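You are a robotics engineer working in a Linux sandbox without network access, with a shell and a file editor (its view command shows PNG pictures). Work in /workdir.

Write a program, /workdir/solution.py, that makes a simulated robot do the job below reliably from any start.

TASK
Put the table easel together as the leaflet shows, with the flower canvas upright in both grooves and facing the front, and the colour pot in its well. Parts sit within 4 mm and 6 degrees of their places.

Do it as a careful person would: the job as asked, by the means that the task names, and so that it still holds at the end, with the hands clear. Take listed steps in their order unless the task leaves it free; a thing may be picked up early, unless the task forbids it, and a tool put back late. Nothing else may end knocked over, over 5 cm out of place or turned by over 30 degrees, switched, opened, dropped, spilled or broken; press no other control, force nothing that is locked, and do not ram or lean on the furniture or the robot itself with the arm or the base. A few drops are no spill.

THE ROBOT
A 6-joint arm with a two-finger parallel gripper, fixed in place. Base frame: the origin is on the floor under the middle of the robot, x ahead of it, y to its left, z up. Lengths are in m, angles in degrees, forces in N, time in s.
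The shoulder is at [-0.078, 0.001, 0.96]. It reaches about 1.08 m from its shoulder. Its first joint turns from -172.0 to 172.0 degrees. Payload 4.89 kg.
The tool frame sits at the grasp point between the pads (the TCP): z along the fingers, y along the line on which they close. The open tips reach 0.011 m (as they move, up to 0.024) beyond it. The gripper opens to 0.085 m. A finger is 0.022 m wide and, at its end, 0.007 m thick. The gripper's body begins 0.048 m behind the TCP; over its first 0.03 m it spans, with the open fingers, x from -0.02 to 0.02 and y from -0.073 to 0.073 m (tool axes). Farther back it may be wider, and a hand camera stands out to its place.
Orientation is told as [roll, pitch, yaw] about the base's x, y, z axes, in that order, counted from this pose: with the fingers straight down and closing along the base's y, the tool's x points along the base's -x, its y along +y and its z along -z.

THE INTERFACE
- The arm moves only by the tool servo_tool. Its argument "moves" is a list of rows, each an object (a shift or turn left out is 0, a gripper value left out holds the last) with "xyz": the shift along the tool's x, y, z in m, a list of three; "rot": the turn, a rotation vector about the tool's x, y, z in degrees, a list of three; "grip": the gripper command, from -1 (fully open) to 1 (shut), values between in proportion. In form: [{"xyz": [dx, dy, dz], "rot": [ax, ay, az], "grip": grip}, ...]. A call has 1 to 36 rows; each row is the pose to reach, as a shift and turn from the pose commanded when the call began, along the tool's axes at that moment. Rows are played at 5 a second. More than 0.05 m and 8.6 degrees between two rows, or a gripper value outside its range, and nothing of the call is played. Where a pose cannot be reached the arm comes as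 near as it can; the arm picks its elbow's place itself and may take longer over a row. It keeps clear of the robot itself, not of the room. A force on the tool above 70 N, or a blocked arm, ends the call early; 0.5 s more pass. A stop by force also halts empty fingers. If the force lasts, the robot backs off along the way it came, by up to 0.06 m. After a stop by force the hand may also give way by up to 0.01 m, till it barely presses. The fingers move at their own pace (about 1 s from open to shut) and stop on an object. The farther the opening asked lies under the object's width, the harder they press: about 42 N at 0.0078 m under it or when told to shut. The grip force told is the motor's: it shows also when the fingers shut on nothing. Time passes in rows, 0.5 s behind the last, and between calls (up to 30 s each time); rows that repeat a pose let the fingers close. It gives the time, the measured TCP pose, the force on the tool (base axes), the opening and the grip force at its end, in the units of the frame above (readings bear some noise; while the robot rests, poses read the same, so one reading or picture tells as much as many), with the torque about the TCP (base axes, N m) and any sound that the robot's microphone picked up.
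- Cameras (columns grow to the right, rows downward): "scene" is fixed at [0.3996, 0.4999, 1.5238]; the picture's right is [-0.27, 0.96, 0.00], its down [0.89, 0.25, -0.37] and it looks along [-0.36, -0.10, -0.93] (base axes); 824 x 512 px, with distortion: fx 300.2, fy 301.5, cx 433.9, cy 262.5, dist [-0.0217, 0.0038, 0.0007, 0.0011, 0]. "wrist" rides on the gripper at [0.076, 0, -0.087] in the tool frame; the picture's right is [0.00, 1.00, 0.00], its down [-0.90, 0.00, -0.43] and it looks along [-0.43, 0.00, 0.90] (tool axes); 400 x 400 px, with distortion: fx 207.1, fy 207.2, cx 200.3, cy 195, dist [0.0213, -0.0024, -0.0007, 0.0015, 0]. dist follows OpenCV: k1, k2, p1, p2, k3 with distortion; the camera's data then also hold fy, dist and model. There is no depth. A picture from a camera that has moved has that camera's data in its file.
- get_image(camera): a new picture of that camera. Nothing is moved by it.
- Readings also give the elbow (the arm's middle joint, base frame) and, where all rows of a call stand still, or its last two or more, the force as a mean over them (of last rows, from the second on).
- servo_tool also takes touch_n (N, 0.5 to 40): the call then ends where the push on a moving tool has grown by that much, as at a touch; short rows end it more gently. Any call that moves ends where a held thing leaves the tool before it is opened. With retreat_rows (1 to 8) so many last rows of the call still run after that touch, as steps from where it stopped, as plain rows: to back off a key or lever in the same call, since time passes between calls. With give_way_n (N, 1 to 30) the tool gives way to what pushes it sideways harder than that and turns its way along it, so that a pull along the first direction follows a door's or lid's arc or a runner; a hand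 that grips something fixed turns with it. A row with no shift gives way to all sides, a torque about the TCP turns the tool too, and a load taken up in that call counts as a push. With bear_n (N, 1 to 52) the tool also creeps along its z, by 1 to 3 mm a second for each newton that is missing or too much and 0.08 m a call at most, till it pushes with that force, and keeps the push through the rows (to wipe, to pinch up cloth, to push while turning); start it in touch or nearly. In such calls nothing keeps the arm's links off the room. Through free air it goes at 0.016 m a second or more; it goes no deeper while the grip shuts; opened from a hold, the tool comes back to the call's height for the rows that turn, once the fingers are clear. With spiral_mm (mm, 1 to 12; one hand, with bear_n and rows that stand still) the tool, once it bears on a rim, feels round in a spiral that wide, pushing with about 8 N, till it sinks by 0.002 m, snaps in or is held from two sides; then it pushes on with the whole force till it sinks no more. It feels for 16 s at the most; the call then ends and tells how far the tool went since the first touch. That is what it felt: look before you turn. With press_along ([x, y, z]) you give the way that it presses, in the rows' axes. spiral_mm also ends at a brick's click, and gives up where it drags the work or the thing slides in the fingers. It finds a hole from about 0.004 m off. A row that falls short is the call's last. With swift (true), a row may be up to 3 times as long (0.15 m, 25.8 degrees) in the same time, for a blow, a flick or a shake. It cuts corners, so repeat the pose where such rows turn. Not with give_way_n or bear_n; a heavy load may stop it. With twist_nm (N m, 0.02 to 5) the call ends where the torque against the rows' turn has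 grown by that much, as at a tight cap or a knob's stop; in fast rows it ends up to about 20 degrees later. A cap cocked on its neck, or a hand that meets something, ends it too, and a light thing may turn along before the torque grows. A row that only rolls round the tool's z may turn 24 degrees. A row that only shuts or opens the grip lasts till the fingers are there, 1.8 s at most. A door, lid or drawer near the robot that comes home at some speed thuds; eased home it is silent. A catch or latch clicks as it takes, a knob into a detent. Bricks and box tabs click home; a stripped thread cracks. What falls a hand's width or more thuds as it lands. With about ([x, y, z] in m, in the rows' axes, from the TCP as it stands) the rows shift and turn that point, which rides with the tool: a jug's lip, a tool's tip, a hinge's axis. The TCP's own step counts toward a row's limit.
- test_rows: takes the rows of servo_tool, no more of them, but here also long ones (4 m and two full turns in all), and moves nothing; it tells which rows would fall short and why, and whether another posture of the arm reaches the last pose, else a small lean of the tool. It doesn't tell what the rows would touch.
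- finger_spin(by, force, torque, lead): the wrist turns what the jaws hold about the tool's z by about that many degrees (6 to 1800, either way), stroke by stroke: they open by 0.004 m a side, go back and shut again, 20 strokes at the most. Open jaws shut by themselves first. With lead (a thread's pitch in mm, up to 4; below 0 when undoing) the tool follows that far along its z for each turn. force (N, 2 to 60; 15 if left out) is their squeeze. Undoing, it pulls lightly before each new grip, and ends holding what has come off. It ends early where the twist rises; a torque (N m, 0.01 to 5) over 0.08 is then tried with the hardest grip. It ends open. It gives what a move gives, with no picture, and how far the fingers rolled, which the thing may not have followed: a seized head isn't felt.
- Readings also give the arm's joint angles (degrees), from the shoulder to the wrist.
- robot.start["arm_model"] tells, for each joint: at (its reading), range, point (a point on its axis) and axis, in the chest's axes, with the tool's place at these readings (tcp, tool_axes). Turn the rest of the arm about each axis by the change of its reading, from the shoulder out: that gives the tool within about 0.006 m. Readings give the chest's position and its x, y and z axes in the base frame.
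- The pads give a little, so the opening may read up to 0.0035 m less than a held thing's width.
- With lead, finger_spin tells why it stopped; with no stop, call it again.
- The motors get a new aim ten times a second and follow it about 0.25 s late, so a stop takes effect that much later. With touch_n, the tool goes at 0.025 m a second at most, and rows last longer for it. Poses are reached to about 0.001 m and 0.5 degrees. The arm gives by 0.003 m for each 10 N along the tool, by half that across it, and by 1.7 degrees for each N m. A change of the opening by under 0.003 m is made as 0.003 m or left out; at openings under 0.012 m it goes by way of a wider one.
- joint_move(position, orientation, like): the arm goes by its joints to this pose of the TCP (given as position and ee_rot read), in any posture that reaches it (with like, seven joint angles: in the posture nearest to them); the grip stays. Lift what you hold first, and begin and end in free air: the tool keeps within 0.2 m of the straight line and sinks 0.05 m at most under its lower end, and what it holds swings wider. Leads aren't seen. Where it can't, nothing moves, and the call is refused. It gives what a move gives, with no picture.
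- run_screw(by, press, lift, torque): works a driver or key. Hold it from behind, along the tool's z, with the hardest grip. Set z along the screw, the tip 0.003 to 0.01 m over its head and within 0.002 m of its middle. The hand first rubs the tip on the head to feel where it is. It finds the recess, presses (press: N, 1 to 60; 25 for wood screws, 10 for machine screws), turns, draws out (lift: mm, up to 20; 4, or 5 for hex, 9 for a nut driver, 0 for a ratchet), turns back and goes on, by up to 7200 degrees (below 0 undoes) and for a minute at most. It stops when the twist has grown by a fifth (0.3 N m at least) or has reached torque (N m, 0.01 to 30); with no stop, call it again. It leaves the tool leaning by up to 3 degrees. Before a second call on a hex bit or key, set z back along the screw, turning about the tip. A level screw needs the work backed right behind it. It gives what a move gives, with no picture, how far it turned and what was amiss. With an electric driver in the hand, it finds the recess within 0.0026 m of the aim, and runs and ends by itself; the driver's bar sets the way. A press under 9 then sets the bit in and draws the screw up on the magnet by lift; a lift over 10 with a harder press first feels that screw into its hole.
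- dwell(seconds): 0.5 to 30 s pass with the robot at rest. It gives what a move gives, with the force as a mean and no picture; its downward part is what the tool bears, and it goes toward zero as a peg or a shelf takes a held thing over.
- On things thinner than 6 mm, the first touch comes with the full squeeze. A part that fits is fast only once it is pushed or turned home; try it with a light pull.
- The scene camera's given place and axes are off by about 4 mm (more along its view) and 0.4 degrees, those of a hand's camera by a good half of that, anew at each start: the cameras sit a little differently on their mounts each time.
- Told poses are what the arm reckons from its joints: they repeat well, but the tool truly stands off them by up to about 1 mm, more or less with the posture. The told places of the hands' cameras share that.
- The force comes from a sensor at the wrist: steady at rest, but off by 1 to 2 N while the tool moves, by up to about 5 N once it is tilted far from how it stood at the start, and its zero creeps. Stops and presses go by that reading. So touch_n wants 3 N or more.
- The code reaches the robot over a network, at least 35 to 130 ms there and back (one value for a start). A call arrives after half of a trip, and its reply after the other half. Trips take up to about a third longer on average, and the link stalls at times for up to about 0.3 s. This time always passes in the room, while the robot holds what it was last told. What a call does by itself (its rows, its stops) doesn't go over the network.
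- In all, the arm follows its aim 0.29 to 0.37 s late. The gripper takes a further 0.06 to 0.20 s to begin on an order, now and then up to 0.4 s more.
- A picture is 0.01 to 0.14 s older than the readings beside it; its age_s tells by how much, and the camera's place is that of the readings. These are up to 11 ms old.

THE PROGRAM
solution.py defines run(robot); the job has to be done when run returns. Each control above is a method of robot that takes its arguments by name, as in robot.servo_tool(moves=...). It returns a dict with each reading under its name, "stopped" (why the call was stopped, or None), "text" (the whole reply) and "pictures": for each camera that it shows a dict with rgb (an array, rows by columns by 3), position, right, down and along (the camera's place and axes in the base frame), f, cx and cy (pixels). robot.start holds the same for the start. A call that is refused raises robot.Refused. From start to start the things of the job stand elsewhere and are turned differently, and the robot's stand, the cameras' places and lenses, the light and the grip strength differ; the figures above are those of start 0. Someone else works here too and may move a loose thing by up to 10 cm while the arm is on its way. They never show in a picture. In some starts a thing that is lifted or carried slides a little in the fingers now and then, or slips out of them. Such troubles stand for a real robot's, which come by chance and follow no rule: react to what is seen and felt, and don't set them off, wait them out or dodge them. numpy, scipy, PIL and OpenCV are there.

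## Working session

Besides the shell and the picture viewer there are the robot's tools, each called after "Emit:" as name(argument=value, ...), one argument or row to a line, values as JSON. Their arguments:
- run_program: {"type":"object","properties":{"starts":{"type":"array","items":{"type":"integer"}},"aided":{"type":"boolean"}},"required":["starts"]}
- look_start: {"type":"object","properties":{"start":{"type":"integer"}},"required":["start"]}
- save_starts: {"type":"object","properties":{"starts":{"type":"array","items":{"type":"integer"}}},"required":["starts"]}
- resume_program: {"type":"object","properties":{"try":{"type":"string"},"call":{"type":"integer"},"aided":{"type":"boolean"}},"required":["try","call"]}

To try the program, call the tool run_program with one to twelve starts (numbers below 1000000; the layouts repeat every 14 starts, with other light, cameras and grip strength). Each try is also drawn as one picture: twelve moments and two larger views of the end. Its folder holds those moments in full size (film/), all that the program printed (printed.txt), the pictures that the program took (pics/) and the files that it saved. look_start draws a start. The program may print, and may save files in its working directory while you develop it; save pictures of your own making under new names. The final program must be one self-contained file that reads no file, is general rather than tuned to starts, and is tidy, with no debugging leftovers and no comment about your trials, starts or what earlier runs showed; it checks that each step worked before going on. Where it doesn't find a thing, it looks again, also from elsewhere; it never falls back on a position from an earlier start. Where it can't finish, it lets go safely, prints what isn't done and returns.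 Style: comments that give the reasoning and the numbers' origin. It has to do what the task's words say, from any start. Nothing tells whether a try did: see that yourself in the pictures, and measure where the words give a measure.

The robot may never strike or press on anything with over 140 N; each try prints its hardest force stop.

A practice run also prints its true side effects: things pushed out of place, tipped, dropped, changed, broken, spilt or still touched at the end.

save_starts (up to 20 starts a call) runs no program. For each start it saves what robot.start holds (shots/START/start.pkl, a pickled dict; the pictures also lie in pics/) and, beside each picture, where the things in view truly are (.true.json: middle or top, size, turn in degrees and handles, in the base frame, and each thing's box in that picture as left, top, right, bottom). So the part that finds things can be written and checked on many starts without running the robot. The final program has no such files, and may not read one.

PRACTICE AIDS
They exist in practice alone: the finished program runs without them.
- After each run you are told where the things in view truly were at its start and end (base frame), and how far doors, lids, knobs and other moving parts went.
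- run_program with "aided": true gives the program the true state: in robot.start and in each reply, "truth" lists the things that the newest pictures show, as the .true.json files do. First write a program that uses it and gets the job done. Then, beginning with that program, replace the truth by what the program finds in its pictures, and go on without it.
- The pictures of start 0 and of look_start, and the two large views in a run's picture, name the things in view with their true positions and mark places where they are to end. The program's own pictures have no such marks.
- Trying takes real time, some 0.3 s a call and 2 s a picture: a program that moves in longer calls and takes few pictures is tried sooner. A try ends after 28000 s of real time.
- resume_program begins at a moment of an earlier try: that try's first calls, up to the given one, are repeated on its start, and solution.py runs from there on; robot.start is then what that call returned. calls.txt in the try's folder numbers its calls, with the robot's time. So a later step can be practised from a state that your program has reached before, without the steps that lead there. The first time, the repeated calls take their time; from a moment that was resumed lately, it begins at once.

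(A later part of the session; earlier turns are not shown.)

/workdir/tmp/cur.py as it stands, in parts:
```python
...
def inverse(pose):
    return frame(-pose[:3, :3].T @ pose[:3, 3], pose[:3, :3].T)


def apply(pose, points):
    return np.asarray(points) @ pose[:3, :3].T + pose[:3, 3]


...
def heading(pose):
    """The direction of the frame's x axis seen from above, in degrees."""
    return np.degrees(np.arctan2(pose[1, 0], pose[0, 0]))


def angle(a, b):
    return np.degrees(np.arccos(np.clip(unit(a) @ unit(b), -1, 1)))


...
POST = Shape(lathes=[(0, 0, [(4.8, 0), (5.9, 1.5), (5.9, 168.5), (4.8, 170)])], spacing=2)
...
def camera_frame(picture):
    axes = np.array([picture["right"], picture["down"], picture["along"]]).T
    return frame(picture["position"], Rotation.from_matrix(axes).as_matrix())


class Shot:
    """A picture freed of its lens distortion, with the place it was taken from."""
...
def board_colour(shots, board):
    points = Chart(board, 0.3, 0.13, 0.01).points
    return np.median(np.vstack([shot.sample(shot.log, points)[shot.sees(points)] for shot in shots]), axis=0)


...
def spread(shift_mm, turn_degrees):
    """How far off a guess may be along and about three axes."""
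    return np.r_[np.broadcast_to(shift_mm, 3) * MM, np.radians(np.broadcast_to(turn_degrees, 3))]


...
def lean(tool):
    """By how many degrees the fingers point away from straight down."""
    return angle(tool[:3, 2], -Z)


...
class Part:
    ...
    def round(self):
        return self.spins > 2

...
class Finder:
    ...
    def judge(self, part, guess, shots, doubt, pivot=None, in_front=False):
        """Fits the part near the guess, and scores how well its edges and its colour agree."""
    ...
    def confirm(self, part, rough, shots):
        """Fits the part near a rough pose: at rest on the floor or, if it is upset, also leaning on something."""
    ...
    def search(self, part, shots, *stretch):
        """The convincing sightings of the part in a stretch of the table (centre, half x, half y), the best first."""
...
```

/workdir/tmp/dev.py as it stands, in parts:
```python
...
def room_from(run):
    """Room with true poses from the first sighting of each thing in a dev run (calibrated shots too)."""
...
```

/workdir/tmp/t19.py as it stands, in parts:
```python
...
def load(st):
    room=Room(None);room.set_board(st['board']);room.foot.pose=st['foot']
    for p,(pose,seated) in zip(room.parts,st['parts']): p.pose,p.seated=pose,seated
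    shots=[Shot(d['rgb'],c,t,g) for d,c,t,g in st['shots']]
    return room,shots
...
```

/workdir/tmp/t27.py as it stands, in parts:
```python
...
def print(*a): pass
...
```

```bash
cd /workdir && cat src/c_vision.py | sed -n 1,110p; cat src/e_arm.py
```

```text
# ----------------------------------------------------------------------------
# Pictures
# ----------------------------------------------------------------------------

def camera_frame(picture):
    axes = np.array([picture["right"], picture["down"], picture["along"]]).T
    return frame(picture["position"], Rotation.from_matrix(axes).as_matrix())


class Shot:
    """A picture freed of its lens distortion, with the place it was taken from."""

    def __init__(self, picture, camera, tool=None, gap=None):
        self.camera, self.tool, self.gap = camera, tool, gap
        self.focal = np.array([picture["f"], picture.get("fy", picture["f"])])
        self.centre = np.array([picture["cx"], picture["cy"]])
        self.size = np.array(picture["rgb"].shape[1::-1])
        matrix = np.array([[self.focal[0], 0, self.centre[0]], [0, self.focal[1], self.centre[1]], [0, 0, 1]])
        maps = cv2.initUndistortRectifyMap(matrix, np.array(picture.get("dist", np.zeros(5))), None, matrix,
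                                           tuple(self.size), cv2.CV_32FC1)
        self.rgb = cv2.remap(np.asarray(picture["rgb"], np.float32), *maps, cv2.INTER_CUBIC,
                             borderMode=cv2.BORDER_REPLICATE).clip(0, 255)
        # In logarithms, brightness and colour cast are mere offsets.
        self.log = np.log(cv2.GaussianBlur(self.rgb, (0, 0), 0.7) + 6)
        self.masks = {}  # material: its likeness in each pixel, once worked out

    @property
    def eye(self):
        return self.camera[:3, 3]

    def project(self, points):
        local = apply(inverse(self.camera), points)
        return local[..., :2] / np.maximum(local[..., 2:], 1e-4) * self.focal + self.centre

    def sees(self, points, others=(), border=5):
        """Which points lie in the picture, hidden neither by the hand nor by the other (shape, pose)s."""
        pixels = self.project(points)
        seen = ((pixels > border) & (pixels < self.size - 1 - border)).all(-1)
        covers = [(shape, pose, -0.7 * MM) for shape, pose in others]
        if self.tool is not None:
            covers.append((hand(self.gap)[0], self.tool, 1 * MM))
        for shape, pose, margin in covers:
            back = inverse(pose)
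            seen[seen] = ~shape.hides(apply(back, points[seen]), apply(back, self.eye), margin)
        return seen

    def sample(self, image, points):
        pixels = self.project(points).clip(-1, 1e4).astype(np.float32)
        return cv2.remap(image, pixels[..., 0], pixels[..., 1], cv2.INTER_LINEAR, borderMode=cv2.BORDER_REPLICATE)


def ramp(values, low, high):
    return np.clip((values - low) / (high - low), 0, 1).astype(np.float32)


def warmth(shot):
    """Red over blue: about 0.7 higher on the pine board than on the grey table or the floor."""
    warm = shot.log[..., 0] - shot.log[..., 2]
    return ramp(warm - np.percentile(warm[shot.log[..., 1] > np.log(60)], 25), 0.15, 0.5)


def board_colour(shots, board):
    points = Chart(board, 0.3, 0.13, 0.01).points
    return np.median(np.vstack([shot.sample(shot.log, points)[shot.sees(points)] for shot in shots]), axis=0)


def likeness(shot, white_point, material):
    """How much each pixel looks like the material (0 to 1), judged against the board's colour.

    Typical (red, blue, light) from hand-camera pictures: board (0, 0, 0), table (-0.25, 0.37, -0.2),
    beech (0.13, -0.13, -0.45), walnut (0.15, 0.03, -0.7), knob (0.95, 0.3, -1.1),
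    pot lid (-0.16, 0.32, -0.8), canvas (-0.09, 0.22, -0.15).
    """
    colour = shot.log - white_point
    light = colour[..., 1]
    red, blue = colour[..., 0] - light, colour[..., 2] - light
    scarlet = ramp(red, 0.4, 0.65)
    off_line = red + 0.62 * blue  # the board, the table and their blends all have this near 0
    if material == "red":
        return scarlet
    if material == "walnut":
        return ramp(off_line, 0.06, 0.12) * ramp(blue, 0.34, 0.24) * ramp(light, -0.15, -0.4) * (1 - scarlet)
    if material == "beech":
        return ramp(blue, -0.02, -0.08) * ramp(off_line, 0.16, 0.1)
    if material == "pot":  # the lid's side is nearly black, and takes on the tint of the board that lights it
        bluish = ramp(blue, 0.1, 0.22) * ramp(red, -0.24, -0.2) * ramp(light, -0.2, -0.5) * (1 - scarlet)
        return np.maximum(bluish, ramp(light, -1.1, -1.4) * ramp(red, 0.1, 0.04))
    # Where a lamp has driven the picture's red to its limit, the canvas looks less red than it is.
    reddish = np.maximum(ramp(red, -0.23, -0.18), ramp(shot.rgb[..., 0], 225, 245))
    return ramp(blue, 0.06, 0.14) * reddish * ramp(light, -0.9, -0.6)


def edge_field(shot):
    """The picture's edges as vectors at twice their angle, so that like edges add up and clutter cancels."""
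    grey = shot.rgb.mean(2)
    down, right = np.gradient(grey) / (grey + 60)
    twice, clearness = 2 * np.arctan2(right, -down), np.pad(ramp(np.hypot(down, right), 0.015, 0.06)[5:-5, 5:-5], 5)
    return cv2.GaussianBlur(np.dstack([clearness * np.cos(twice), clearness * np.sin(twice)]), (0, 0), 2)


# ----------------------------------------------------------------------------
# Coarse search: pictures are laid flat on a level plane and matched with footprints
# ----------------------------------------------------------------------------

class Chart:
    """A level grid of square cells round the origin of a frame."""

    def __init__(self, pose, half_x, half_y, cell):


# ----------------------------------------------------------------------------
# The arm
# ----------------------------------------------------------------------------

DOWN = frame(axes=np.diag([-1.0, 1.0, -1.0]))  # the tool's axes at roll, pitch and yaw 0
FULL_OPENING = 85 * MM
ROWS_PER_CALL = 36


def lean(tool):
    """By how many degrees the fingers point away from straight down."""
    return angle(tool[:3, 2], -Z)


def swing_and_yaw(tool):
    """A tool's axes as a turn about the vertical (degrees), followed by a lean (rotation vector)."""
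    plumb = upended(tool, -Z)
    return untwist(tool @ inverse(plumb))[3:], heading(plumb @ DOWN)


def between(a, b, step, step_degrees, yaw_change=None):
    """Evenly spaced tool poses from just after a up to b."""
    (swing_a, yaw_a), (swing_b, yaw_b) = swing_and_yaw(a), swing_and_yaw(b)
    yaw = (yaw_b - yaw_a + 180) % 360 - 180
    if yaw_change is not None:
        yaw += 360 * round((yaw_change - yaw) / 360)
    turned = abs(yaw) + np.degrees(np.linalg.norm(swing_b - swing_a))
    count = max(1, int(np.ceil(max(apart(a, b) / step, turned / step_degrees) - 1e-6)))
    return [twist(np.r_[a[:3, 3] + t * (b - a)[:3, 3], swing_a + t * (swing_b - swing_a)])
            @ turn(Z, yaw_a + t * yaw) @ DOWN for t in np.arange(1, count + 1) / count]


Posture = collections.namedtuple("Posture", "base elbow roll links")


class Arm:
    """The robot's controls in terms of absolute tool poses."""

    def __init__(self, robot):
        self.robot = robot
        self._read(robot.start)
        self.aim = self.tool
        self.told_mount = inverse(self.tool) @ camera_frame(robot.start["pictures"]["wrist"])
        self.mount = self.told_mount
        # The link lengths, from the joints' axes. The list's third entry is no real joint.
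        model = robot.start["arm_model"]
        point, axis = np.array(model["point"]), np.array(model["axis"])
        self.limits = np.array(model["range"], float)
        self.shoulder = point[0] + robot.start["chest position"]
        self.upper, self.fore = (np.linalg.norm(np.cross(axis[1], point[b] - point[a])) for a, b in ((1, 3), (3, 4)))
        self.sideways = abs(axis[1] @ (point[5] - point[0]))
        self.wrist = abs(axis[5] @ (point[6] - point[5]))
        self.hand_length = abs(axis[6] @ (model["tcp"] - point[5]))

    def _read(self, reply):
        axes = Rotation.from_euler("xyz", reply["ee_rot"], degrees=True).as_matrix()
        self.tool = frame(reply["position"], axes) @ DOWN
        self.gap = reply["finger_gap"]

    def posture(self, tool):
        """The joints (degrees) with the elbow up and points along the wrist, or None if out of reach."""
        pointing = tool[:3, 2]
        wrist = tool[:3, 3] - self.hand_length * pointing
        out = wrist - self.shoulder
        if np.hypot(*out[:2]) < 2 * self.sideways:
            return None
        base = np.arctan2(out[1], out[0]) - np.arcsin(self.sideways / np.hypot(*out[:2]))
        ahead = np.array([np.cos(base), np.sin(base), 0])
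        left = np.cross(Z, ahead)
        dip = np.arctan2(-pointing[2], pointing @ ahead)
        across = np.sin(dip) * ahead + np.cos(dip) * Z
        inner = wrist - self.wrist * across
        far, high = (inner - self.shoulder) @ ahead, (inner - self.shoulder)[2]
        cosine = (far ** 2 + high ** 2 - self.upper ** 2 - self.fore ** 2) / (2 * self.upper * self.fore)
        elbow = np.arccos(np.clip(cosine, -1, 1))
        upper = np.arctan2(far, high) - np.arctan2(self.fore * np.sin(elbow), self.upper + self.fore * np.cos(elbow))
        roll = np.arctan2(np.cross(-across, tool[:3, 0]) @ pointing, -across @ tool[:3, 0])
        joints = np.degrees([base, upper, 0, elbow, upper + elbow + np.pi / 2 - dip, np.arccos(pointing @ left), roll])
        # Some degrees are kept in hand at each limit, and more where the arm would lose a freedom.
        spare = np.array([5, 5, -1, 12, 5, 20, 4])
        if (joints < self.limits[:, 0] + spare).any() or (joints > self.limits[:, 1] - spare).any() or joints[5] < 25:
            return None
        if joints[1] < -12:  # leaning further back, the arm meets its own stand
            return None
        forearm = inner - self.sideways * left
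        back = np.sin(upper + elbow) * ahead + np.cos(upper + elbow) * Z
        links = [wrist, wrist + 0.05 * pointing, inner, forearm] + [forearm - d * back for d in (0.07, 0.14, 0.21)]
        return Posture(joints[0], joints[3], joints[6], np.array(links))

    def _servo(self, moves, **options):
        try:
            reply = self.robot.servo_tool(moves=moves, **options)
        except self.robot.Refused as refusal:
            raise Trouble(f"the robot refused a move ({refusal})") from refusal
        self._read(reply)
        return reply

    def play(self, poses, **options):
        """Goes through the poses, a row each. Returns why the robot stopped early, or None."""
        for first in range(0, len(poses), ROWS_PER_CALL):
            batch = poses[first:first + ROWS_PER_CALL]
            steps = [untwist(inverse(self.aim) @ pose) for pose in batch]
            reply = self._servo([{"xyz": s[:3].tolist(), "rot": np.degrees(s[3:]).tolist()} for s in steps], **options)
            self._track_aim([self.aim] + batch, reply)
            if reply["stopped"]:
                return reply["stopped"]
            if apart(self.tool, batch[-1]) > 8 * MM:
                return "the arm fell short"
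        return None

    def _track_aim(self, poses, reply):
        """Rows count from the commanded pose. Keeping track of it spares each move the last one's error."""
        if "on the row's line" in reply["text"]:
            passed = [pose for a, b in zip(poses, poses[1:]) for pose in between(a, b, 0.2 * MM, 1)]
            self.aim = min(passed, key=lambda pose: apart(pose, self.tool))
        elif reply["stopped"] or "now the measured" in reply["text"]:
            self.aim = self.tool
        else:
            error = untwist(inverse(poses[-1]) @ self.tool)
            astray = np.linalg.norm(error[:3]) > 4 * MM or np.linalg.norm(error[3:]) > np.radians(2)
            self.aim = poses[-1] @ twist(error * (1 if astray else 0.1))

    def glide(self, target, step=20 * MM):
        """A straight move; the last row is repeated so that the arm has settled when it ends."""
        return self.play(between(self.aim, target, step, 6) + [target])

    def creep(self, target, touch, step=4 * MM):
        """A slow straight move that ends at a touch of that many newtons."""
        return self.play(between(self.aim, target, step, 1.5), touch_n=touch)

    def grip(self, opening):
        self._servo([{"grip": float(np.clip(1 - 2 * opening / FULL_OPENING, -1, 1))}])

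    def shoot(self):
        picture = self.robot.get_image(camera="wrist")["pictures"]["wrist"]
        # The camera's axes are told more finely than the tool's angles.
        tool = frame(self.tool[:3, 3], (camera_frame(picture) @ inverse(self.told_mount))[:3, :3])
        return Shot(picture, tool @ self.mount, tool, self.gap)

    def scene(self):
        picture = self.robot.get_image(camera="scene")["pictures"]["scene"]
        return Shot(picture, camera_frame(picture))
```

```bash
cd /workdir && cat > tmp/t50.py <<'E'
import cv2,json,glob,numpy as np
r='035_start152';t=[]
ns=[104,109,112,116,119,124,127,131,134,137,141,144,147,151,154,157,161,164,167,171,174]
ns=[102]+ns
for n in ns:
    f=f'/workdir/runs/{r}/pics/{n:03d}_wrist'
    j=json.load(open(f+'.json'));print(n,np.array(j['position'])*1000,j['along'],j['right'])
    im=cv2.imread(f+'.png')[20:130,145:255];im=cv2.resize(im,(264,264),interpolation=cv2.INTER_CUBIC)
    cv2.putText(im,str(n),(4,16),0,.5,(0,255,255),1);t.append(im)
while len(t)%6: t.append(t[0]*0)
cv2.imwrite('/workdir/tmp/a.png',np.vstack([np.hstack(t[i:i+6]) for i in range(0,len(t),6)]))
E
python3 tmp/t50.py
```

```text
102 [377.2 587.3 959.8] [0.1105, 0.2457, -0.9631] [-0.012, -0.9686, -0.2484]
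104 [473.8 501.2 979.4] [0.6519, 0.6606, -0.3725] [-0.7151, 0.6989, -0.012]
109 [473.  501.9 968.7] [0.6541, 0.6553, -0.3779] [-0.7092, 0.7051, -0.0048]
112 [471.8 501.7 968.9] [0.654, 0.6554, -0.3779] [-0.7093, 0.7049, -0.0051]
116 [475.3 501.1 968.1] [0.6516, 0.6605, -0.3732] [-0.7154, 0.6987, -0.0125]
119 [473.2 499.9 968.6] [0.6513, 0.6606, -0.3734] [-0.7155, 0.6985, -0.0123]
124 [478.3 507.3 958.7] [0.6499, 0.6625, -0.3723] [-0.7149, 0.6993, -0.0034]
127 [479.8 505.3 959. ] [0.6511, 0.6587, -0.377] [-0.7099, 0.7043, 0.0046]
131 [479.5 507.9 959.1] [0.6512, 0.6585, -0.3773] [-0.7096, 0.7046, 0.0048]
134 [475.6 504.5 959. ] [0.6512, 0.6587, -0.377] [-0.7098, 0.7044, 0.0046]
137 [476.1 507.2 959.3] [0.6514, 0.6584, -0.3771] [-0.7097, 0.7045, 0.0044]
141 [481.1 504.5 959.2] [0.6509, 0.6587, -0.3773] [-0.71, 0.7042, 0.0047]
144 [480.5 507.5 958.4] [0.6519, 0.6591, -0.3748] [-0.7108, 0.7034, 0.0008]
147 [473.1 497.1 961.9] [0.6465, 0.6634, -0.3767] [-0.7102, 0.7037, 0.0203]
151 [470.6 495.9 960.2] [0.6374, 0.6736, -0.3741] [-0.7227, 0.691, 0.0129]
154 [471.1 497.3 959.7] [0.6375, 0.6739, -0.3736] [-0.7227, 0.691, 0.0134]
157 [467.7 494.7 960.2] [0.6375, 0.6737, -0.3737] [-0.7225, 0.6912, 0.0134]
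161 [473.7 494.3 960. ] [0.6374, 0.6737, -0.3737] [-0.7227, 0.6911, 0.0133]
164 [465.8 490.8 961.3] [0.6429, 0.6652, -0.3796] [-0.7166, 0.6974, 0.0082]
167 [466.3 496.8 960.9] [0.6428, 0.6652, -0.3797] [-0.7167, 0.6973, 0.0084]
171 [469.6 491.4 960.9] [0.6431, 0.665, -0.3797] [-0.7164, 0.6976, 0.0085]
174 [469.1 497.  960.7] [0.6433, 0.665, -0.3796] [-0.7164, 0.6976, 0.008]
```

View /workdir/tmp/a.png

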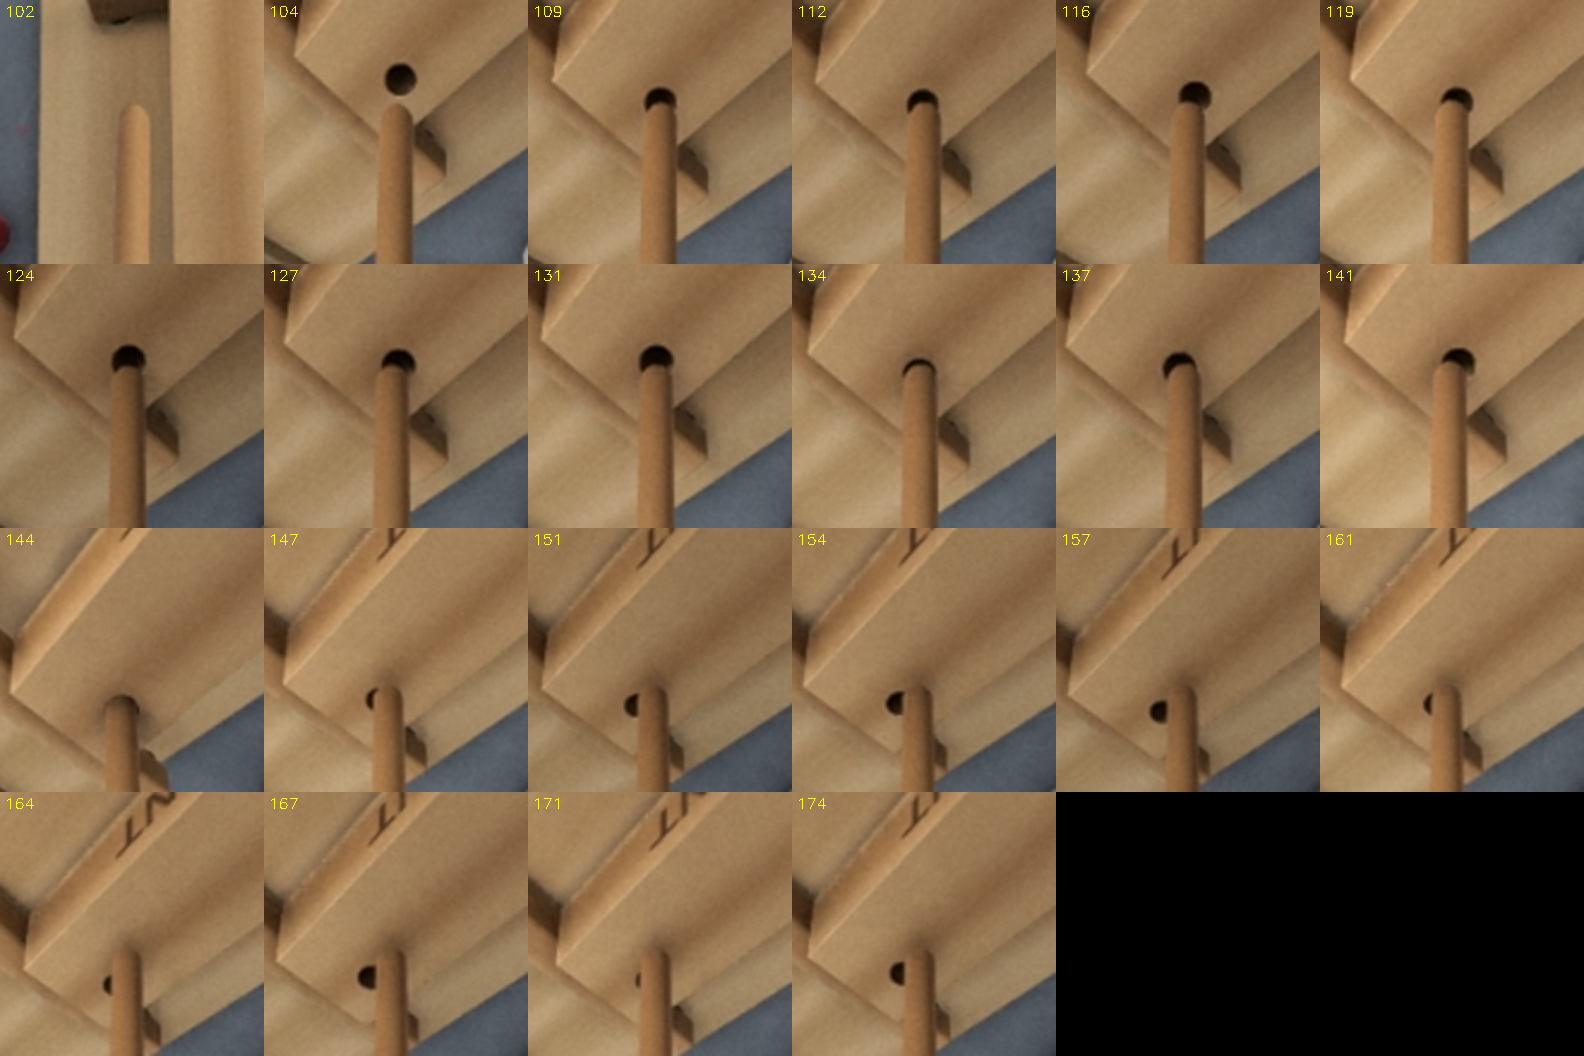

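```bash
cd /workdir && cat src/h_plan.py src/f_parts.py
```

```text
# ----------------------------------------------------------------------------
# Choosing grasps
# ----------------------------------------------------------------------------

MAX_LEAN = 50        # degrees; further over, the hand's body comes too near the table
STANDOFF = 55 * MM   # the fingers come in and leave along their own axis for this far

Hold = collections.namedtuple("Hold", "cost grasp tool opening")
Transfer = collections.namedtuple("Transfer", "cost take put")


class Planner:
    def __init__(self, room):
        self.room = room

    def leeway(self, part, tool, grasp, opening, rise):
        """The hand's least clearance while it comes in open, and while it carries the part `rise` upward."""
        room, least = self.room, np.inf
        stations = [(tool @ shift(z=-back), opening) for back in np.linspace(0, STANDOFF, 4)]
        stations += [(shift(z=up) @ stations[-1][0], opening) for up in (0.03, 0.06, 0.09) if lean(tool) > 5]
        stations += [(shift(z=up) @ tool, grasp.width) for up in np.linspace(0, rise, 2 + int(rise / 0.03))]
        for station, width in stations:
            points = apply(station, hand(width)[1].skin)
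            if room.floor_gap(points) < FLOOR_MARGIN or not room.reachable(station):
                return 0.0
            least = min(least, room.gap(points, part))
            if least < 1 * MM:
                break
        return least

    def hold(self, part, grasp, pose, rise, spare, limit=np.inf, symmetries=None):
        """The best way to have the hand in this grasp with the part at this pose, or None."""
        options = []
        for symmetry in symmetries or part.symmetries:
            tool = pose @ symmetry @ grasp.tool
            # Only a fallen part is worth having one finger much lower than the other.
            posture = lean(tool) < MAX_LEAN and (abs(tool[2, 1]) < 0.45 or part.upset) and self.room.arm.posture(tool)
            if posture:
                # Upright is best, with the tips level, the wrist's roll near its middle and the elbow well bent.
                cost = ((lean(tool) / 25) ** 2 + 8 * abs(tool[2, 1]) + (posture.roll / 150) ** 2
                        + 2 * ramp(posture.elbow, 35, 14))
                options += [(cost + 0.7 * k, tool, min(grasp.width + extra, FULL_OPENING))
                            for k, extra in enumerate(spare)]
        best = None
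        for cost, tool, opening in sorted(options, key=lambda option: option[0]):
            if cost >= limit:
                break
            leeway = self.leeway(part, tool, grasp, opening, rise)
            # The camera has to see how the part sits in the fingers.
            sight = self.room.in_sight(apply(tool, self.room.arm.mount[:3, 3]), apply(pose, part.shape.core), part)
            cost += 5 * ramp(leeway, 7 * MM, 1 * MM) + 15 * ramp(sight, 0.7, 0.3)
            if leeway >= 1 * MM and cost < limit:
                best, limit = Hold(cost, grasp, tool, opening), cost
        return best

    def take(self, part, grasp, pose, limit=np.inf):
        return self.hold(part, grasp, pose, 40 * MM, SPARE_TO_TAKE, limit)

    def put(self, part, grasp, pose, rise, limit=np.inf):
        return self.hold(part, grasp, pose, rise + 15 * MM, SPARE_TO_PUT, limit)

    def direct(self, part, start, limit=np.inf):
        """The best transfer from the start straight to the part's seat, once its turn has come, or None."""
        best, seat = None, self.room.place(part)

        def least_cost(grasp):
            return grasp.cost + (lean(seat @ grasp.tool) / 25) ** 2

        with self.room.built_up_to(part):
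            for grasp in sorted(part.grasps, key=least_cost):
                hopeful = not grasp.skew and lean(seat @ grasp.tool) < MAX_LEAN and least_cost(grasp) < limit
                take = hopeful and self.take(part, grasp, start, limit - least_cost(grasp))
                put = take and self.put(part, grasp, seat, part.entry, limit - grasp.cost - take.cost)
                if put:
                    limit = grasp.cost + take.cost + put.cost
                    best = Transfer(limit, take, put)
        return best

    def press(self, part):
        """A tool pose in which the shut fingertips, or their lower edge, rest on the knob's top once it is home."""
        top = frame(np.r_[self.room.post_top(part.side)[:2], self.room.place(part)[2, 3] + KNOB_HEIGHT])
        for tilt, edge in ((0, 0), (15, 10 * MM), (30, 10 * MM)):
            hold = self.hold(part, Grasp(0, turn(Y, tilt) @ DOWN @ shift(edge, 0, -fingertip(0)), 0), top, 0.03, [0])
            if hold:
                return hold.tool
        raise Trouble(f"the {part.name}'s top is out of reach")

    def squaring(self, part):
        """A hold on a knob that sits on its post, with the fingers closing the way that it leans, or None."""
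        top = self.room.post_top(part.side)
        leaning = apply(part.pose, part.shape.middle) - top
        upright = frame(np.r_[top[:2], part.pose[2, 3]]) @ turn(Z, np.degrees(np.arctan2(-leaning[0], leaning[1])))
        spins = [turn(Z, half + off) for half in (0, 180) for off in (0, 15, -15)]
        holds = (self.hold(part, grasp, upright, 0, SPARE_TO_TAKE, symmetries=spins)
                 for grasp in sorted(part.grasps, key=lambda grasp: grasp.cost + lean(grasp.tool) / 25))
        return next(filter(None, holds), None)

    def regrip(self, part):
        """The best hold for easing a part that sits on the easel to its place, or None."""
        best, limit, move = None, np.inf, self.room.correction(part, part.pose)
        for grasp in part.grasps:
            hold = not grasp.skew and self.hold(part, grasp, part.pose, 0, SPARE_TO_PUT, limit - grasp.cost)
            if hold and self.leeway(part, move @ hold.tool, grasp, hold.opening, 0) >= 1 * MM:
                best, limit = hold, grasp.cost + hold.cost
        return best

    def free_places(self, part, rest, near):
        """For each spot in the board's front half, the poses in which the part could rest there with room round it."""
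        room, shape = self.room, part.shape
        spots = [room.board @ shift(x, y) for x in np.arange(-0.25, 0.26, 0.05) for y in (-0.05, -0.09, -0.01)]
        wish = 0.8 * near + 0.2 * room.arm.shoulder  # a short way off, toward the robot
        for spot in sorted(spots, key=lambda spot: np.hypot(*(spot[:3, 3] - wish)[:2])):
            poses = [spot @ shift(z=3 * MM) @ turn(Z, yaw) @ shape.resting(rest)
                     for yaw in ([0] if part.round and rest[2] else range(0, 360, 30))]
            yield [pose for pose in poses if room.gap(apply(pose, shape.skin), part) > 25 * MM
                   and (np.abs(apply(inverse(room.board) @ pose, shape.corners)[:, :2]) < (0.32, 0.14)).all()]

    def parkings(self, part, takes, rests):
        """For one rest and free spot after another, the transfers that leave the part there, the best first."""
        for rest in rests if takes else ():
            for poses in self.free_places(part, rest, takes[0].tool[:3, 3]):
                transfers = []
                for pose in poses:
                    best, limit = None, np.inf
                    for take in takes:
                        put = self.put(part, take.grasp, pose, 0, limit - take.grasp.cost - take.cost)
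                        if put:
                            limit = take.grasp.cost + take.cost + put.cost
                            best = Transfer(limit, take, put)
                    transfers += [best] * bool(best)
                if transfers:
                    yield sorted(transfers, key=lambda transfer: transfer.cost)

    def stopover(self, part):
        """A transfer to a place from which a second grasp gets the part to its seat, else to a better rest, or None."""
        takes = [take for grasp in part.grasps if (take := self.take(part, grasp, part.pose))]
        takes.sort(key=lambda take: take.grasp.cost + take.cost)
        for rest in part.rests:
            for firsts in itertools.islice(self.parkings(part, takes, [rest]), 6):
                best, limit = None, np.inf
                for first in firsts:
                    second = self.direct(part, first.put.tool @ inverse(first.put.grasp.tool), limit - first.cost)
                    if second:
                        best, limit = first, first.cost + second.cost
                if best:
                    return best
        return next(self.parkings(part, takes, part.rests[:part.rank(part.pose)]), [None])[0]

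    def snatch(self, part):
        """Any hold at all on a knob or the pot, for getting it out of a corner where no grasp fits, or None."""
        level = inverse(part.pose) @ frame(apply(part.pose, part.shape.middle))
        grasps = []
        for yaw in range(0, 360, 15):
            closing = level @ turn(Z, yaw)
            width = np.ptp(part.shape.skin @ closing[:3, 1]) / MM  # widest from edge to edge, which holds least well
            grasps += pinches(width, [(0, 0, 0)], LEANS, (8, 4, 1), (0,), (0, 12, -12), (0, 5, -5), closing, width / 4)
        best, limit = None, np.inf
        for grasp in sorted(grasps, key=lambda grasp: grasp.cost):
            hold = self.hold(part, grasp._replace(rough=True), part.pose, 40 * MM, SPARE_IN_CORNER,
                             limit - grasp.cost, [np.eye(4)])
            if hold:
                best, limit = hold, grasp.cost + hold.cost
        return best

    def refuge(self, part, take):
        """Where to leave a held part that is not to go to its seat: on a free spot, else where it came from."""
        parkings = next(self.parkings(part, [take], part.rests), None)
        return parkings[0].put.tool if parkings else take.tool


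# ----------------------------------------------------------------------------
# The loose parts: how each is held and where it goes
# ----------------------------------------------------------------------------

# By how much the fingers may open beyond a part's width, the best first.
SPARE_TO_TAKE = (26 * MM, 12 * MM)
SPARE_TO_PUT = (14 * MM, 8 * MM)
SPARE_IN_CORNER = (12 * MM, 8 * MM)
LEANS = range(-45, 46, 15)

# tool: the tool's pose in the part's frame; graze: how much deeper the tips go, though they may then touch the floor;
# rough: the pads meet the part at any angle, and may turn it as they shut
Grasp = collections.namedtuple("Grasp", "cost tool width skew graze rough", defaults=(0, 0, False))


def pinches(width, spots, tilts, depths, flips=(0,), skews=(0,), asides=(0,), closing=np.eye(4), cost=0):
    """Grasps from the part's top that close along its y axis, unless `closing` turns them.

    The hand tilts about the closing line. Its tips reach a depth past a spot, and lie aside of it (all in mm).
    A skewed hand leans across the closing line too: it reaches farther, but holds the part by its edges.
    The first of each list of choices is the best one.
    """
    grasps = []
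    for (i, spot), (j, depth), (k, flip), tilt, skew, aside in itertools.product(
            enumerate(spots), enumerate(depths), enumerate(flips), tilts, skews, asides):
        # The pads, 22 mm wide, have to reach 3 mm past a round part's axis, or they squeeze the part out.
        if depth * abs(np.sin(np.radians(tilt))) + (11 - abs(aside)) * abs(np.cos(np.radians(tilt))) > 2.9:
            tool = (frame(np.array(spot) * MM) @ closing @ turn(X, skew) @ turn(Y, tilt) @ turn(Z, flip)
                    @ DOWN @ shift(aside * MM, 0, depth * MM - fingertip(width * MM)))
            worse = 0.7 * ((i + 1) // 2) + 0.8 * j + 0.3 * k + abs(skew) / 5 + abs(aside) / 7
            grasps.append(Grasp(cost + worse, tool, width * MM, skew))
    return grasps


@dataclasses.dataclass(eq=False)
class Part:
    name: str
    shape: Shape
    material: str
    rests: list       # which of its axes may point up while it lies loose, in the order of their use for mounting it
    spins: int        # how many turns about its z look alike; 24 stands for a round part
    grasps: list
    seat: np.ndarray  # its place on the finished easel, in the foot's frame
    entry: float      # how far above the seat it first meets its holes, groove or well
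    side: int = 0     # -1 or 1 for the left or the right post and its knob
    pose: np.ndarray = None  # as last seen; None while it is lost or in the hand
    seated: bool = False
    upset: bool = False      # it may have fallen, and may then lie any way

    def __post_init__(self):
        self.grasps = list(filter(self.fits_hand, self.grasps))

    def fits_hand(self, grasp):
        """Whether the grasp leaves room for the rest of the part, with the fingers open and nearly shut on it."""
        skin = apply(inverse(grasp.tool), self.shape.skin)
        return all(hand(min(grasp.width + spare, FULL_OPENING))[1].distance(skin).min() > 0.5 * MM
                   for spare in SPARE_TO_TAKE + (3 * MM,) * (not grasp.skew))

    @property
    def round(self):
        return self.spins > 2

    def symmetries(self):
        """The turns that leave the part as it was."""
        spins = [turn(Z, 360 * k / self.spins) for k in range(self.spins)]
        return spins + [END_FOR_END @ spin for spin in spins if self.shape is POST]

    @property
    def coloured(self):
        """Points that show the material's colour. Of the pot only the lid does; its label is white."""
        core = self.shape.core
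        return core[core[:, 2] > 24 * MM] if self.shape is POT else core

    def rank(self, pose):
        """Which of its rests the part is in at this pose; one past the last if it leans."""
        up = pose[2, :3]
        up = np.array([np.hypot(*up[:2]), 0, up[2]]) if self.round else up
        return next((k for k, rest in enumerate(self.rests) if angle(up, rest) < 10), len(self.rests))


def make_kit():
    """The loose parts in the leaflet's order."""
    any_tilt, skews = range(-165, 181, 15), (0, 12, -12, 18, -18, 26, -26)
    # For a part that has toppled: from its underside, or from any side with the fingers on its top and its underside.
    both, inverted, all_round, flatwise = (0, 180), (135, 180, -135), range(-135, 181, 45), turn(X, 90)

    def post(name, side):
        grasps = pinches(12, [(0, 0, 148)], range(-120, 121, 15), (16, 8, 3, -2, -5))
        return Part(name, POST, "beech", [X], 24, grasps, shift(side * PITCH, 0, 6 * MM), 30 * MM, side)

    def knob(name, side):
        grasps = pinches(24, [(0, 0, 10)], any_tilt, (7.5, 6, 4, 1), asides=(0, 5, -5))
        return Part(name, KNOB, "red", [Z, X, -Z], 24, grasps, shift(side * PITCH, 0, 162 * MM), 14 * MM, side)

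    def along(height):
        return [(x, 0, height) for x in (0, 18, -18, 36, -36, 50, -50)]

    # Spanned from its tray's edge to its back, the ledge hangs level. By its well it is held off its centre of mass.
    # By its rails or its ends it can only be moved about the board, as the camera would come down on a post.
    ends = [(77, 0, 7), (-77, 0, 7)]
    # The tray's edge is 5 mm high, and a pad climbs over it unless it gets well over 3 mm of that.
    grasps = ([grasp._replace(graze=2 * MM) for grasp in pinches(76, [(0, -24, 8)], [0], [6], both)]
              + pinches(76, [(0, -24, 0)], inverted, (11, 7), both)
              + pinches(40, [(0, -40.5, 9)], [0], [3], both, closing=turn(Z, -90), cost=12)
              + pinches(28, along(14)[3:], LEANS, (6, 3, 0), both, skews, cost=3)
              + pinches(28, ends, all_round, (5, -3), both, cost=9)
              + pinches(14, ends, all_round, (6, 0, -6), both, closing=flatwise, cost=9))
    ledge = Part("ledge", LEDGE, "walnut", [Z, X, -X, -Z, -Y], 1, grasps, shift(z=36 * MM), 140 * MM)
    canvas = Part("canvas", CANVAS, "canvas", [Z], 1, pinches(12, along(74), LEANS, (14, 6), both),
                  shift(z=50 * MM), 6 * MM)
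    grasps = (pinches(28, along(12), LEANS, (9, 6, 3), skews=skews) + pinches(28, along(6), inverted, (6, 3))
              + pinches(20, along(10), all_round, (6, 3), both, closing=flatwise))
    bar = Part("clamp bar", BAR, "walnut", [Z, X, -X, -Z, Y, -Y], 2, grasps, shift(z=134 * MM), 36 * MM)
    pot = Part("colour pot", POT, "pot", [Z, X, -Z], 24, pinches(31, [(0, 0, 20)], any_tilt, (6, 4, 1)),
               ledge.seat @ frame(WELL), 7.5 * MM)
    return [post("right post", 1), post("left post", -1), ledge, canvas, bar,
            knob("right knob", 1), knob("left knob", -1), pot]
```

```bash
cd /workdir && cat src/d_fit.py; cat tmp/drops.py
```

```text
# ----------------------------------------------------------------------------
# Fine fit: a model's edges are pulled onto the edges in the pictures
# ----------------------------------------------------------------------------

class Edges:
    """A model's visible edge points in one shot, with the picture's edge strength across each."""

    STEP = 0.25  # px between samples

    def __init__(self, shot, shape, pose, others, reach):
        points, tangents = shape.edges(apply(inverse(pose), shot.eye))
        points, tangents = apply(pose, points), tangents @ pose[:3, :3].T
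        seen = shot.sees(points, others)
        self.points, tangents = points[seen], tangents[seen]
        pixels = shot.project(self.points)
        run = shot.project(self.points + 0.01 * MM * tangents) - pixels
        along = unit(run)
        across = along[:, ::-1] * [1, -1]
        # Points that crowd within a pixel tell no more than one would.
        self.weight = np.minimum(np.linalg.norm(run, axis=1) * shape.spacing / (0.01 * MM) / 2, 1)
        # How many pixels each point moves across its edge for a metre's shift in the room.
        local, pull = apply(inverse(shot.camera), self.points), across * shot.focal
        self.slope = (np.c_[pull, -(pull * local[:, :2]).sum(1) / local[:, 2]] / local[:, 2:]) @ shot.camera[:3, :3].T
        self.reach = reach
        self.offsets = np.arange(-reach - 1.5, reach + 1.6, self.STEP)
        self.strength = np.zeros((len(pixels), len(self.offsets)))
        if len(pixels):
            line = pixels[:, None] + self.offsets[:, None] * across[:, None]
            colours = sum(cv2.remap(shot.rgb, (line + k * along[:, None]).astype(np.float32), None, cv2.INTER_CUBIC,
                                    borderMode=cv2.BORDER_REPLICATE) for k in (-1, 0, 1)) / 3
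            change = np.linalg.norm(ndimage.gaussian_filter1d(colours, 2.0, axis=1, order=1), axis=2) / self.STEP
            # Contrast against the local brightness, so that dark wood counts like pale wood.
            self.strength = change / (colours.mean((1, 2))[:, None] + 60)

    def jacobian(self, pivot):
        """Pixels across the edge for a small shift along and turn about the pivot's axes."""
        axes = pivot[:3, :3]
        return np.c_[self.slope @ axes, np.cross(self.points - pivot[:3, 3], self.slope) @ axes]

    def nearest(self):
        """For each point the offset of the likeliest picture edge, and how clear that edge is (0 to 1)."""
        strength, inner = self.strength, self.strength[:, 6:-6]
        peak = np.pad(inner * ((inner >= strength[:, 5:-7]) & (inner > strength[:, 7:-5])), ((0, 0), (6, 6)))
        k = (peak * np.exp(-(self.offsets / self.reach) ** 2)).argmax(1).clip(1, len(self.offsets) - 2)
        rows = np.arange(len(k))
        before, top, after = (strength[rows, k + d] for d in (-1, 0, 1))
        between = (0.5 * (before - after) / np.minimum(before - 2 * top + after, -1e-9)).clip(-1, 1)
        # Wood grain and sensor noise stay below a contrast of about 0.015 a pixel.
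        return self.offsets[k] + between * self.STEP, ramp(peak[rows, k], 0.015, 0.06)

    def normal_equations(self, jacobian):
        offset, clearness = self.nearest()
        weight = self.weight * clearness / (1 + (offset / (0.4 * self.reach)) ** 2)
        return jacobian.T @ (jacobian * weight[:, None]), jacobian.T @ (weight * offset)

    def support(self, shifts):
        """How much edge the points would lie on after each of these shifts (columns, in px)."""
        edge = ndimage.gaussian_filter1d(np.minimum(self.strength, 0.12), 2.0, axis=1)
        edge -= edge.mean(1, keepdims=True)
        edge[:, [0, -1]] = 0
        k = np.rint((shifts - self.offsets[0]) / self.STEP).astype(int).clip(0, len(self.offsets) - 1)
        return self.weight @ np.take_along_axis(edge, k, 1)

    def agreement(self):
        """The share of the points that lie on a picture edge."""
        offset, clearness = self.nearest()
        return float(self.weight @ (np.sqrt(clearness) * (np.abs(offset) < 1)) / (self.weight.sum() + 3))


def spread(shift_mm, turn_degrees):
    """How far off a guess may be along and about three axes."""
    return np.r_[np.broadcast_to(shift_mm, 3) * MM, np.radians(np.broadcast_to(turn_degrees, 3))]


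def best_trial(merit, doubt):
    """The step with the most merit among random ones, drawn ever closer round the best so far."""
    best, random = np.zeros(6), np.random.default_rng(0)
    for narrowing, count in ((1, 1200), (0.35, 400), (0.12, 200), (0.04, 100)):
        trials = np.vstack([best, best + random.normal(size=(count, 6)) * doubt * narrowing])
        best = trials[np.argmax(merit(trials))]
    return best


def fit(shape, guess, shots, doubt, others=(), pivot=None):
    """The pose near the guess that suits the shots best, and its agreement with each of them.

    The doubt is the guess's spread in the pivot's axes; by default the room's, at the shape's middle.
    """
    pivot = frame(apply(guess, shape.middle)) if pivot is None else pivot

    def moved(step):
        return pivot @ twist(step) @ inverse(pivot) @ guess

    def merit(trials):
        support = sum(sight.support(sight.jacobian(pivot) @ trials.T) for sight in sights)
        return support - 0.01 * (((step + trials) / doubt) ** 2).sum(1)

    # Random trials first, as near edges would trap a plain descent.
    step = np.zeros(6)
    for scale in (1.0, 0.4):
        sights = [Edges(shot, shape, moved(step), others, 4 + 10 * scale) for shot in shots]
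        step += best_trial(merit, doubt * scale)
    for reach in (2.5, 2, 1.5, 1.5, 1.5):
        # The errors along one edge are alike, so that each point counts only as one with 1.5 px of noise.
        hessian, gradient = np.diag((1.5 / doubt) ** 2), -step * (1.5 / doubt) ** 2
        for shot in shots:
            sight = Edges(shot, shape, moved(step), others, reach)
            h, g = sight.normal_equations(sight.jacobian(pivot))
            hessian, gradient = hessian + h, gradient + g
        step += np.linalg.solve(hessian, gradient)
    return moved(step), [Edges(shot, shape, moved(step), others, 1.5).agreement() for shot in shots]


def calibrate(shots, mount, shape, pose, others):
    """The camera's true place on the hand and a still thing's pose, from shots taken all round it."""
    doubt = np.r_[spread(4, 0.4), spread(20, (0.05, 0.05, 3))]
    step, pivot = np.zeros(12), frame(pose[:3, 3])
    # Each shot is fitted by itself first, as the mount's error shifts the thing differently in each.
    poses = [fit(shape, pose, [shot], spread(5, (0.3, 0.3, 1.5)), others)[0] for shot in shots]
    sights = [Edges(shot, shape, own, others, 1.5) for shot, own in zip(shots, poses)]
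    for round_ in range(6):
        placed = pivot @ twist(step[6:]) @ inverse(pivot) @ pose
        hessian, gradient = np.diag((1.5 / doubt) ** 2), -step * (1.5 / doubt) ** 2
        for k, shot in enumerate(shots):
            sight = sights[k] if round_ == 0 else Edges(shot, shape, placed, others, 2 if round_ < 3 else 1.5)
            jacobian = np.c_[-sight.jacobian(shot.camera), sight.jacobian(pivot)]
            h, g = sight.normal_equations(jacobian)
            if round_ == 0:
                g = g + h[:, 6:] @ untwist(inverse(pivot) @ poses[k] @ inverse(pose) @ pivot)
            hessian, gradient = hessian + h, gradient + g
        step += np.linalg.solve(hessian, gradient)
        for shot in shots:
            shot.camera = shot.tool @ mount @ twist(step[:6])
    return mount @ twist(step[:6]), pivot @ twist(step[6:]) @ inverse(pivot) @ pose


# Practice only: each part is let fall on its way, and where it lands is noted.
def _drops():
    import random
    plain = Handler.carry
    state = {"rng": None, "n": collections.Counter()}
    def carry(self, part, put):
        arm, room = self.arm, self.room
        rng = state["rng"] = state["rng"] or random.Random(str(arm.robot.start["position"]))
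        if state["n"][part] >= DROPS.get(part.name, 0):
            return plain(self, part, put)
        state["n"][part] += 1
        hover = shift(z=10 * MM) @ self.way_in(part)[0] @ self.spin(part, put) @ inverse(self.in_hand)
        here = arm.aim
        lowest = max(min(here[2, 3], hover[2, 3]), room.board[2, 3] + 50 * MM + here[2, 3] - room.body(here)[:, 2].min())
        rows = room.route(here, hover, lowest)
        k = rng.randrange(1, len(rows) + 1)
        rows = rows + rows[-1:] * 3
        if k > 30:
            arm.play(rows[:k - 30]); rows, k = rows[k - 30:], 30
        moves = [{"xyz": s[:3].tolist(), "rot": np.degrees(s[3:]).tolist()} for s in (untwist(inverse(arm.aim) @ p) for p in rows[:k + 3])]
        for m in moves[k:]:
            m["grip"] = float(np.clip(1 - 2 * (arm.gap + 0.008) / FULL_OPENING, -1, 1))
        arm._servo(moves); arm.aim = arm.tool
        note("DROP", part.name, "row", k, "of", len(rows) - 3, "at", apply(inverse(room.foot.pose) @ self.carried(), part.shape.middle) * 1000)
        arm.grip(0)
        arm.robot.dwell(seconds=2)
        arm.robot.get_image(camera="scene")
        for t in TRUTH or []:
            if t["name"].split()[-1] == part.name.split()[-1]:
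                note("LANDED", t["name"], apply(inverse(room.foot.pose), t["centre"]) * 1000, "tilt", t.get("tilt"), "yaw", t.get("yaw"))
        raise Trouble("dropped")
    Handler.carry = carry
_drops()
```

```bash
cd /workdir && cat > tmp/t51.py <<'E'
exec(open('/workdir/tmp/dev.py').read())
arm,room,S=room_from('036_start152')
def load(n,gap=.085,run='035_start152'):
    f=f'/workdir/runs/{run}/pics/{n:03d}_wrist';p=json.load(open(f+'.json'));p['rgb']=cv2.imread(f+'.png')[...,::-1]
    tool=camera_frame(p)@inverse(arm.told_mount);return Shot(p,tool@arm.mount,tool,gap)
def note(*a): print('    ',*a)
def err(shape,pose): return "at %s tilt %.1f yaw %.1f"%(apply(pose,shape.middle)*1000,angle(pose[:3,2],Z),heading(pose))
np.set_printoptions(precision=1)
F=Finder(room,board_colour([load(n) for n in (51,53,55)],room.board))
post=room.parts[0];post.upset=True
if __name__=='__main__':
    sh=[load(n) for n in (83,85,87,90)]
    room.foot.pose=F.judge(room.foot,room.foot.pose,sh,spread((2,2,.05),(.01,.01,.7))).pose
    s=F.search(post,sh,np.array([.41,.63,.76]),.2,.2)[0]
    print('found',s.score,err(POST,s.pose),apply(s.pose,[[0,0,0],[0,0,.17]])*1000)
    s=F.confirm(post,s.pose,sh+[load(94,.038),load(97,.038)])
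    print('confirmed',s.score,err(POST,s.pose),apply(s.pose,[[0,0,0],[0,0,.17]])*1000)
    pickle.dump((s.pose,room.foot.pose),open('/workdir/tmp/p152.pkl','wb'))
    t=load(99,.012).tool;print('tool',t[:3,3]*1000,lean(t),t[:3,:3].round(2));ih=inverse(t)@s.pose;print('ends in hand',apply(ih,[[0,0,0],[0,0,.17]])*1000)
    for n in (104,109,112,116,119,124,127,131,134,137,141,144,147,151):
        t=load(n,.012).tool;P=apply(inverse(room.foot.pose)@t@ih,[[0,0,0],[0,0,.17]])*1000;P=P[np.argsort(P[:,2])]
        print(n,'tip rel. hole',P[0]-[72,0,36],'tilt %.1f'%angle(P[1]-P[0],Z),'tool lean %.1f'%lean(t))
E
python3 tmp/t51.py 2>&1 | grep -v "^     judge right post" 
```

```text
     judge foot [62.8 69.5 85.6 83.4] [19.5 41.3 45.1 31.6] at [494.5 588.6 766.5] tilt 0.0 yaw -0.2
found 0.5563165301124622 at [234.5 625.2 833.6] tilt 0.2 yaw 0.0 [[234.7 625.4 748.6]
 [234.4 625.  918.6]]
confirmed 0.5562058747853469 at [234.5 625.2 833.6] tilt 0.2 yaw 0.0 [[234.7 625.4 748.6]
 [234.4 625.  918.6]]
tool [357.9 614.3 805. ] 34.61198895689506 [[ 0.8 -0.   0.5]
 [-0.1 -1.   0.2]
 [ 0.5 -0.2 -0.8]]
ends in hand [[-134.9    4.6  -16.4]
 [ -48.4  -37.6 -156.6]]
104 tip rel. hole [ 43.2  54.7 286.6] tilt 74.6 tool lean 42.6
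109 tip rel. hole [ 44.5  54.1 274.8] tilt 74.4 tool lean 42.2
112 tip rel. hole [ 43.2  54.  275. ] tilt 74.4 tool lean 42.2
116 tip rel. hole [ 44.6  54.7 275.2] tilt 74.6 tool lean 42.5
119 tip rel. hole [ 42.5  53.5 275.6] tilt 74.5 tool lean 42.5
124 tip rel. hole [ 48.3  60.2 266. ] tilt 74.7 tool lean 42.6
127 tip rel. hole [ 51.7  57.  265.3] tilt 74.6 tool lean 42.3
131 tip rel. hole [ 51.4  59.6 265.4] tilt 74.6 tool lean 42.3
134 tip rel. hole [ 47.5  56.2 265.3] tilt 74.6 tool lean 42.3
137 tip rel. hole [ 48.   58.9 265.6] tilt 74.6 tool lean 42.3
141 tip rel. hole [ 53.   56.3 265.5] tilt 74.6 tool lean 42.3
144 tip rel. hole [ 51.8  59.5 265.2] tilt 74.7 tool lean 42.4
147 tip rel. hole [ 45.9  47.9 268.4] tilt 74.8 tool lean 42.3
151 tip rel. hole [ 40.1  49.4 267.2] tilt 74.9 tool lean 42.5
```

```bash
cd /workdir && sed -i 's/^post=room.parts\[0\];post.upset=True/post=room.parts[0];post.upset=True;room.parts[1].pose=F.homes(post)[1]/' tmp/t51.py && python3 tmp/t51.py 2>&1 | grep -v "^     judge right post"
```

```text
     judge foot [62.8 69.5 85.6 83.4] [19.5 41.3 45.1 31.6] at [494.5 588.6 766.5] tilt 0.0 yaw -0.2
found 0.4245533799505231 at [467.  823.5 835. ] tilt 53.0 yaw 153.8 [[523.  861.9 783.9]
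 [411.  785.2 886.2]]
confirmed 0.38880137606385434 at [465.5 823.6 833. ] tilt 49.9 yaw 155.3 [[519.4 859.9 778.2]
 [411.5 787.3 887.8]]
tool [357.9 614.3 805. ] 34.61198895689506 [[ 0.8 -0.   0.5]
 [-0.1 -1.   0.2]
 [ 0.5 -0.2 -0.8]]
ends in hand [[  88.9 -232.6  158.4]
 [  63.4 -188.7   -3.9]]
104 tip rel. hole [ 183.8 -146.6    9.7] tilt 36.9 tool lean 42.6
109 tip rel. hole [ 180.8 -148.1   -3.5] tilt 36.4 tool lean 42.2
112 tip rel. hole [ 179.7 -148.3   -3.3] tilt 36.4 tool lean 42.2
116 tip rel. hole [ 185.3 -146.7   -1.6] tilt 36.8 tool lean 42.5
119 tip rel. hole [ 183.1 -147.9   -1.2] tilt 36.8 tool lean 42.5
124 tip rel. hole [ 187.1 -139.4  -12.9] tilt 36.6 tool lean 42.6
127 tip rel. hole [ 186.5 -143.   -15.3] tilt 36.2 tool lean 42.3
131 tip rel. hole [ 186.1 -140.5  -15.3] tilt 36.2 tool lean 42.3
134 tip rel. hole [ 182.3 -143.8  -15.3] tilt 36.2 tool lean 42.3
137 tip rel. hole [ 182.8 -141.2  -14.9] tilt 36.2 tool lean 42.3
141 tip rel. hole [ 187.8 -143.8  -15.2] tilt 36.2 tool lean 42.3
144 tip rel. hole [ 188.1 -140.6  -14.6] tilt 36.4 tool lean 42.4
147 tip rel. hole [ 177.8 -148.9  -15.9] tilt 35.8 tool lean 42.3
151 tip rel. hole [ 177.6 -145.9  -15.5] tilt 36.1 tool lean 42.5
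```

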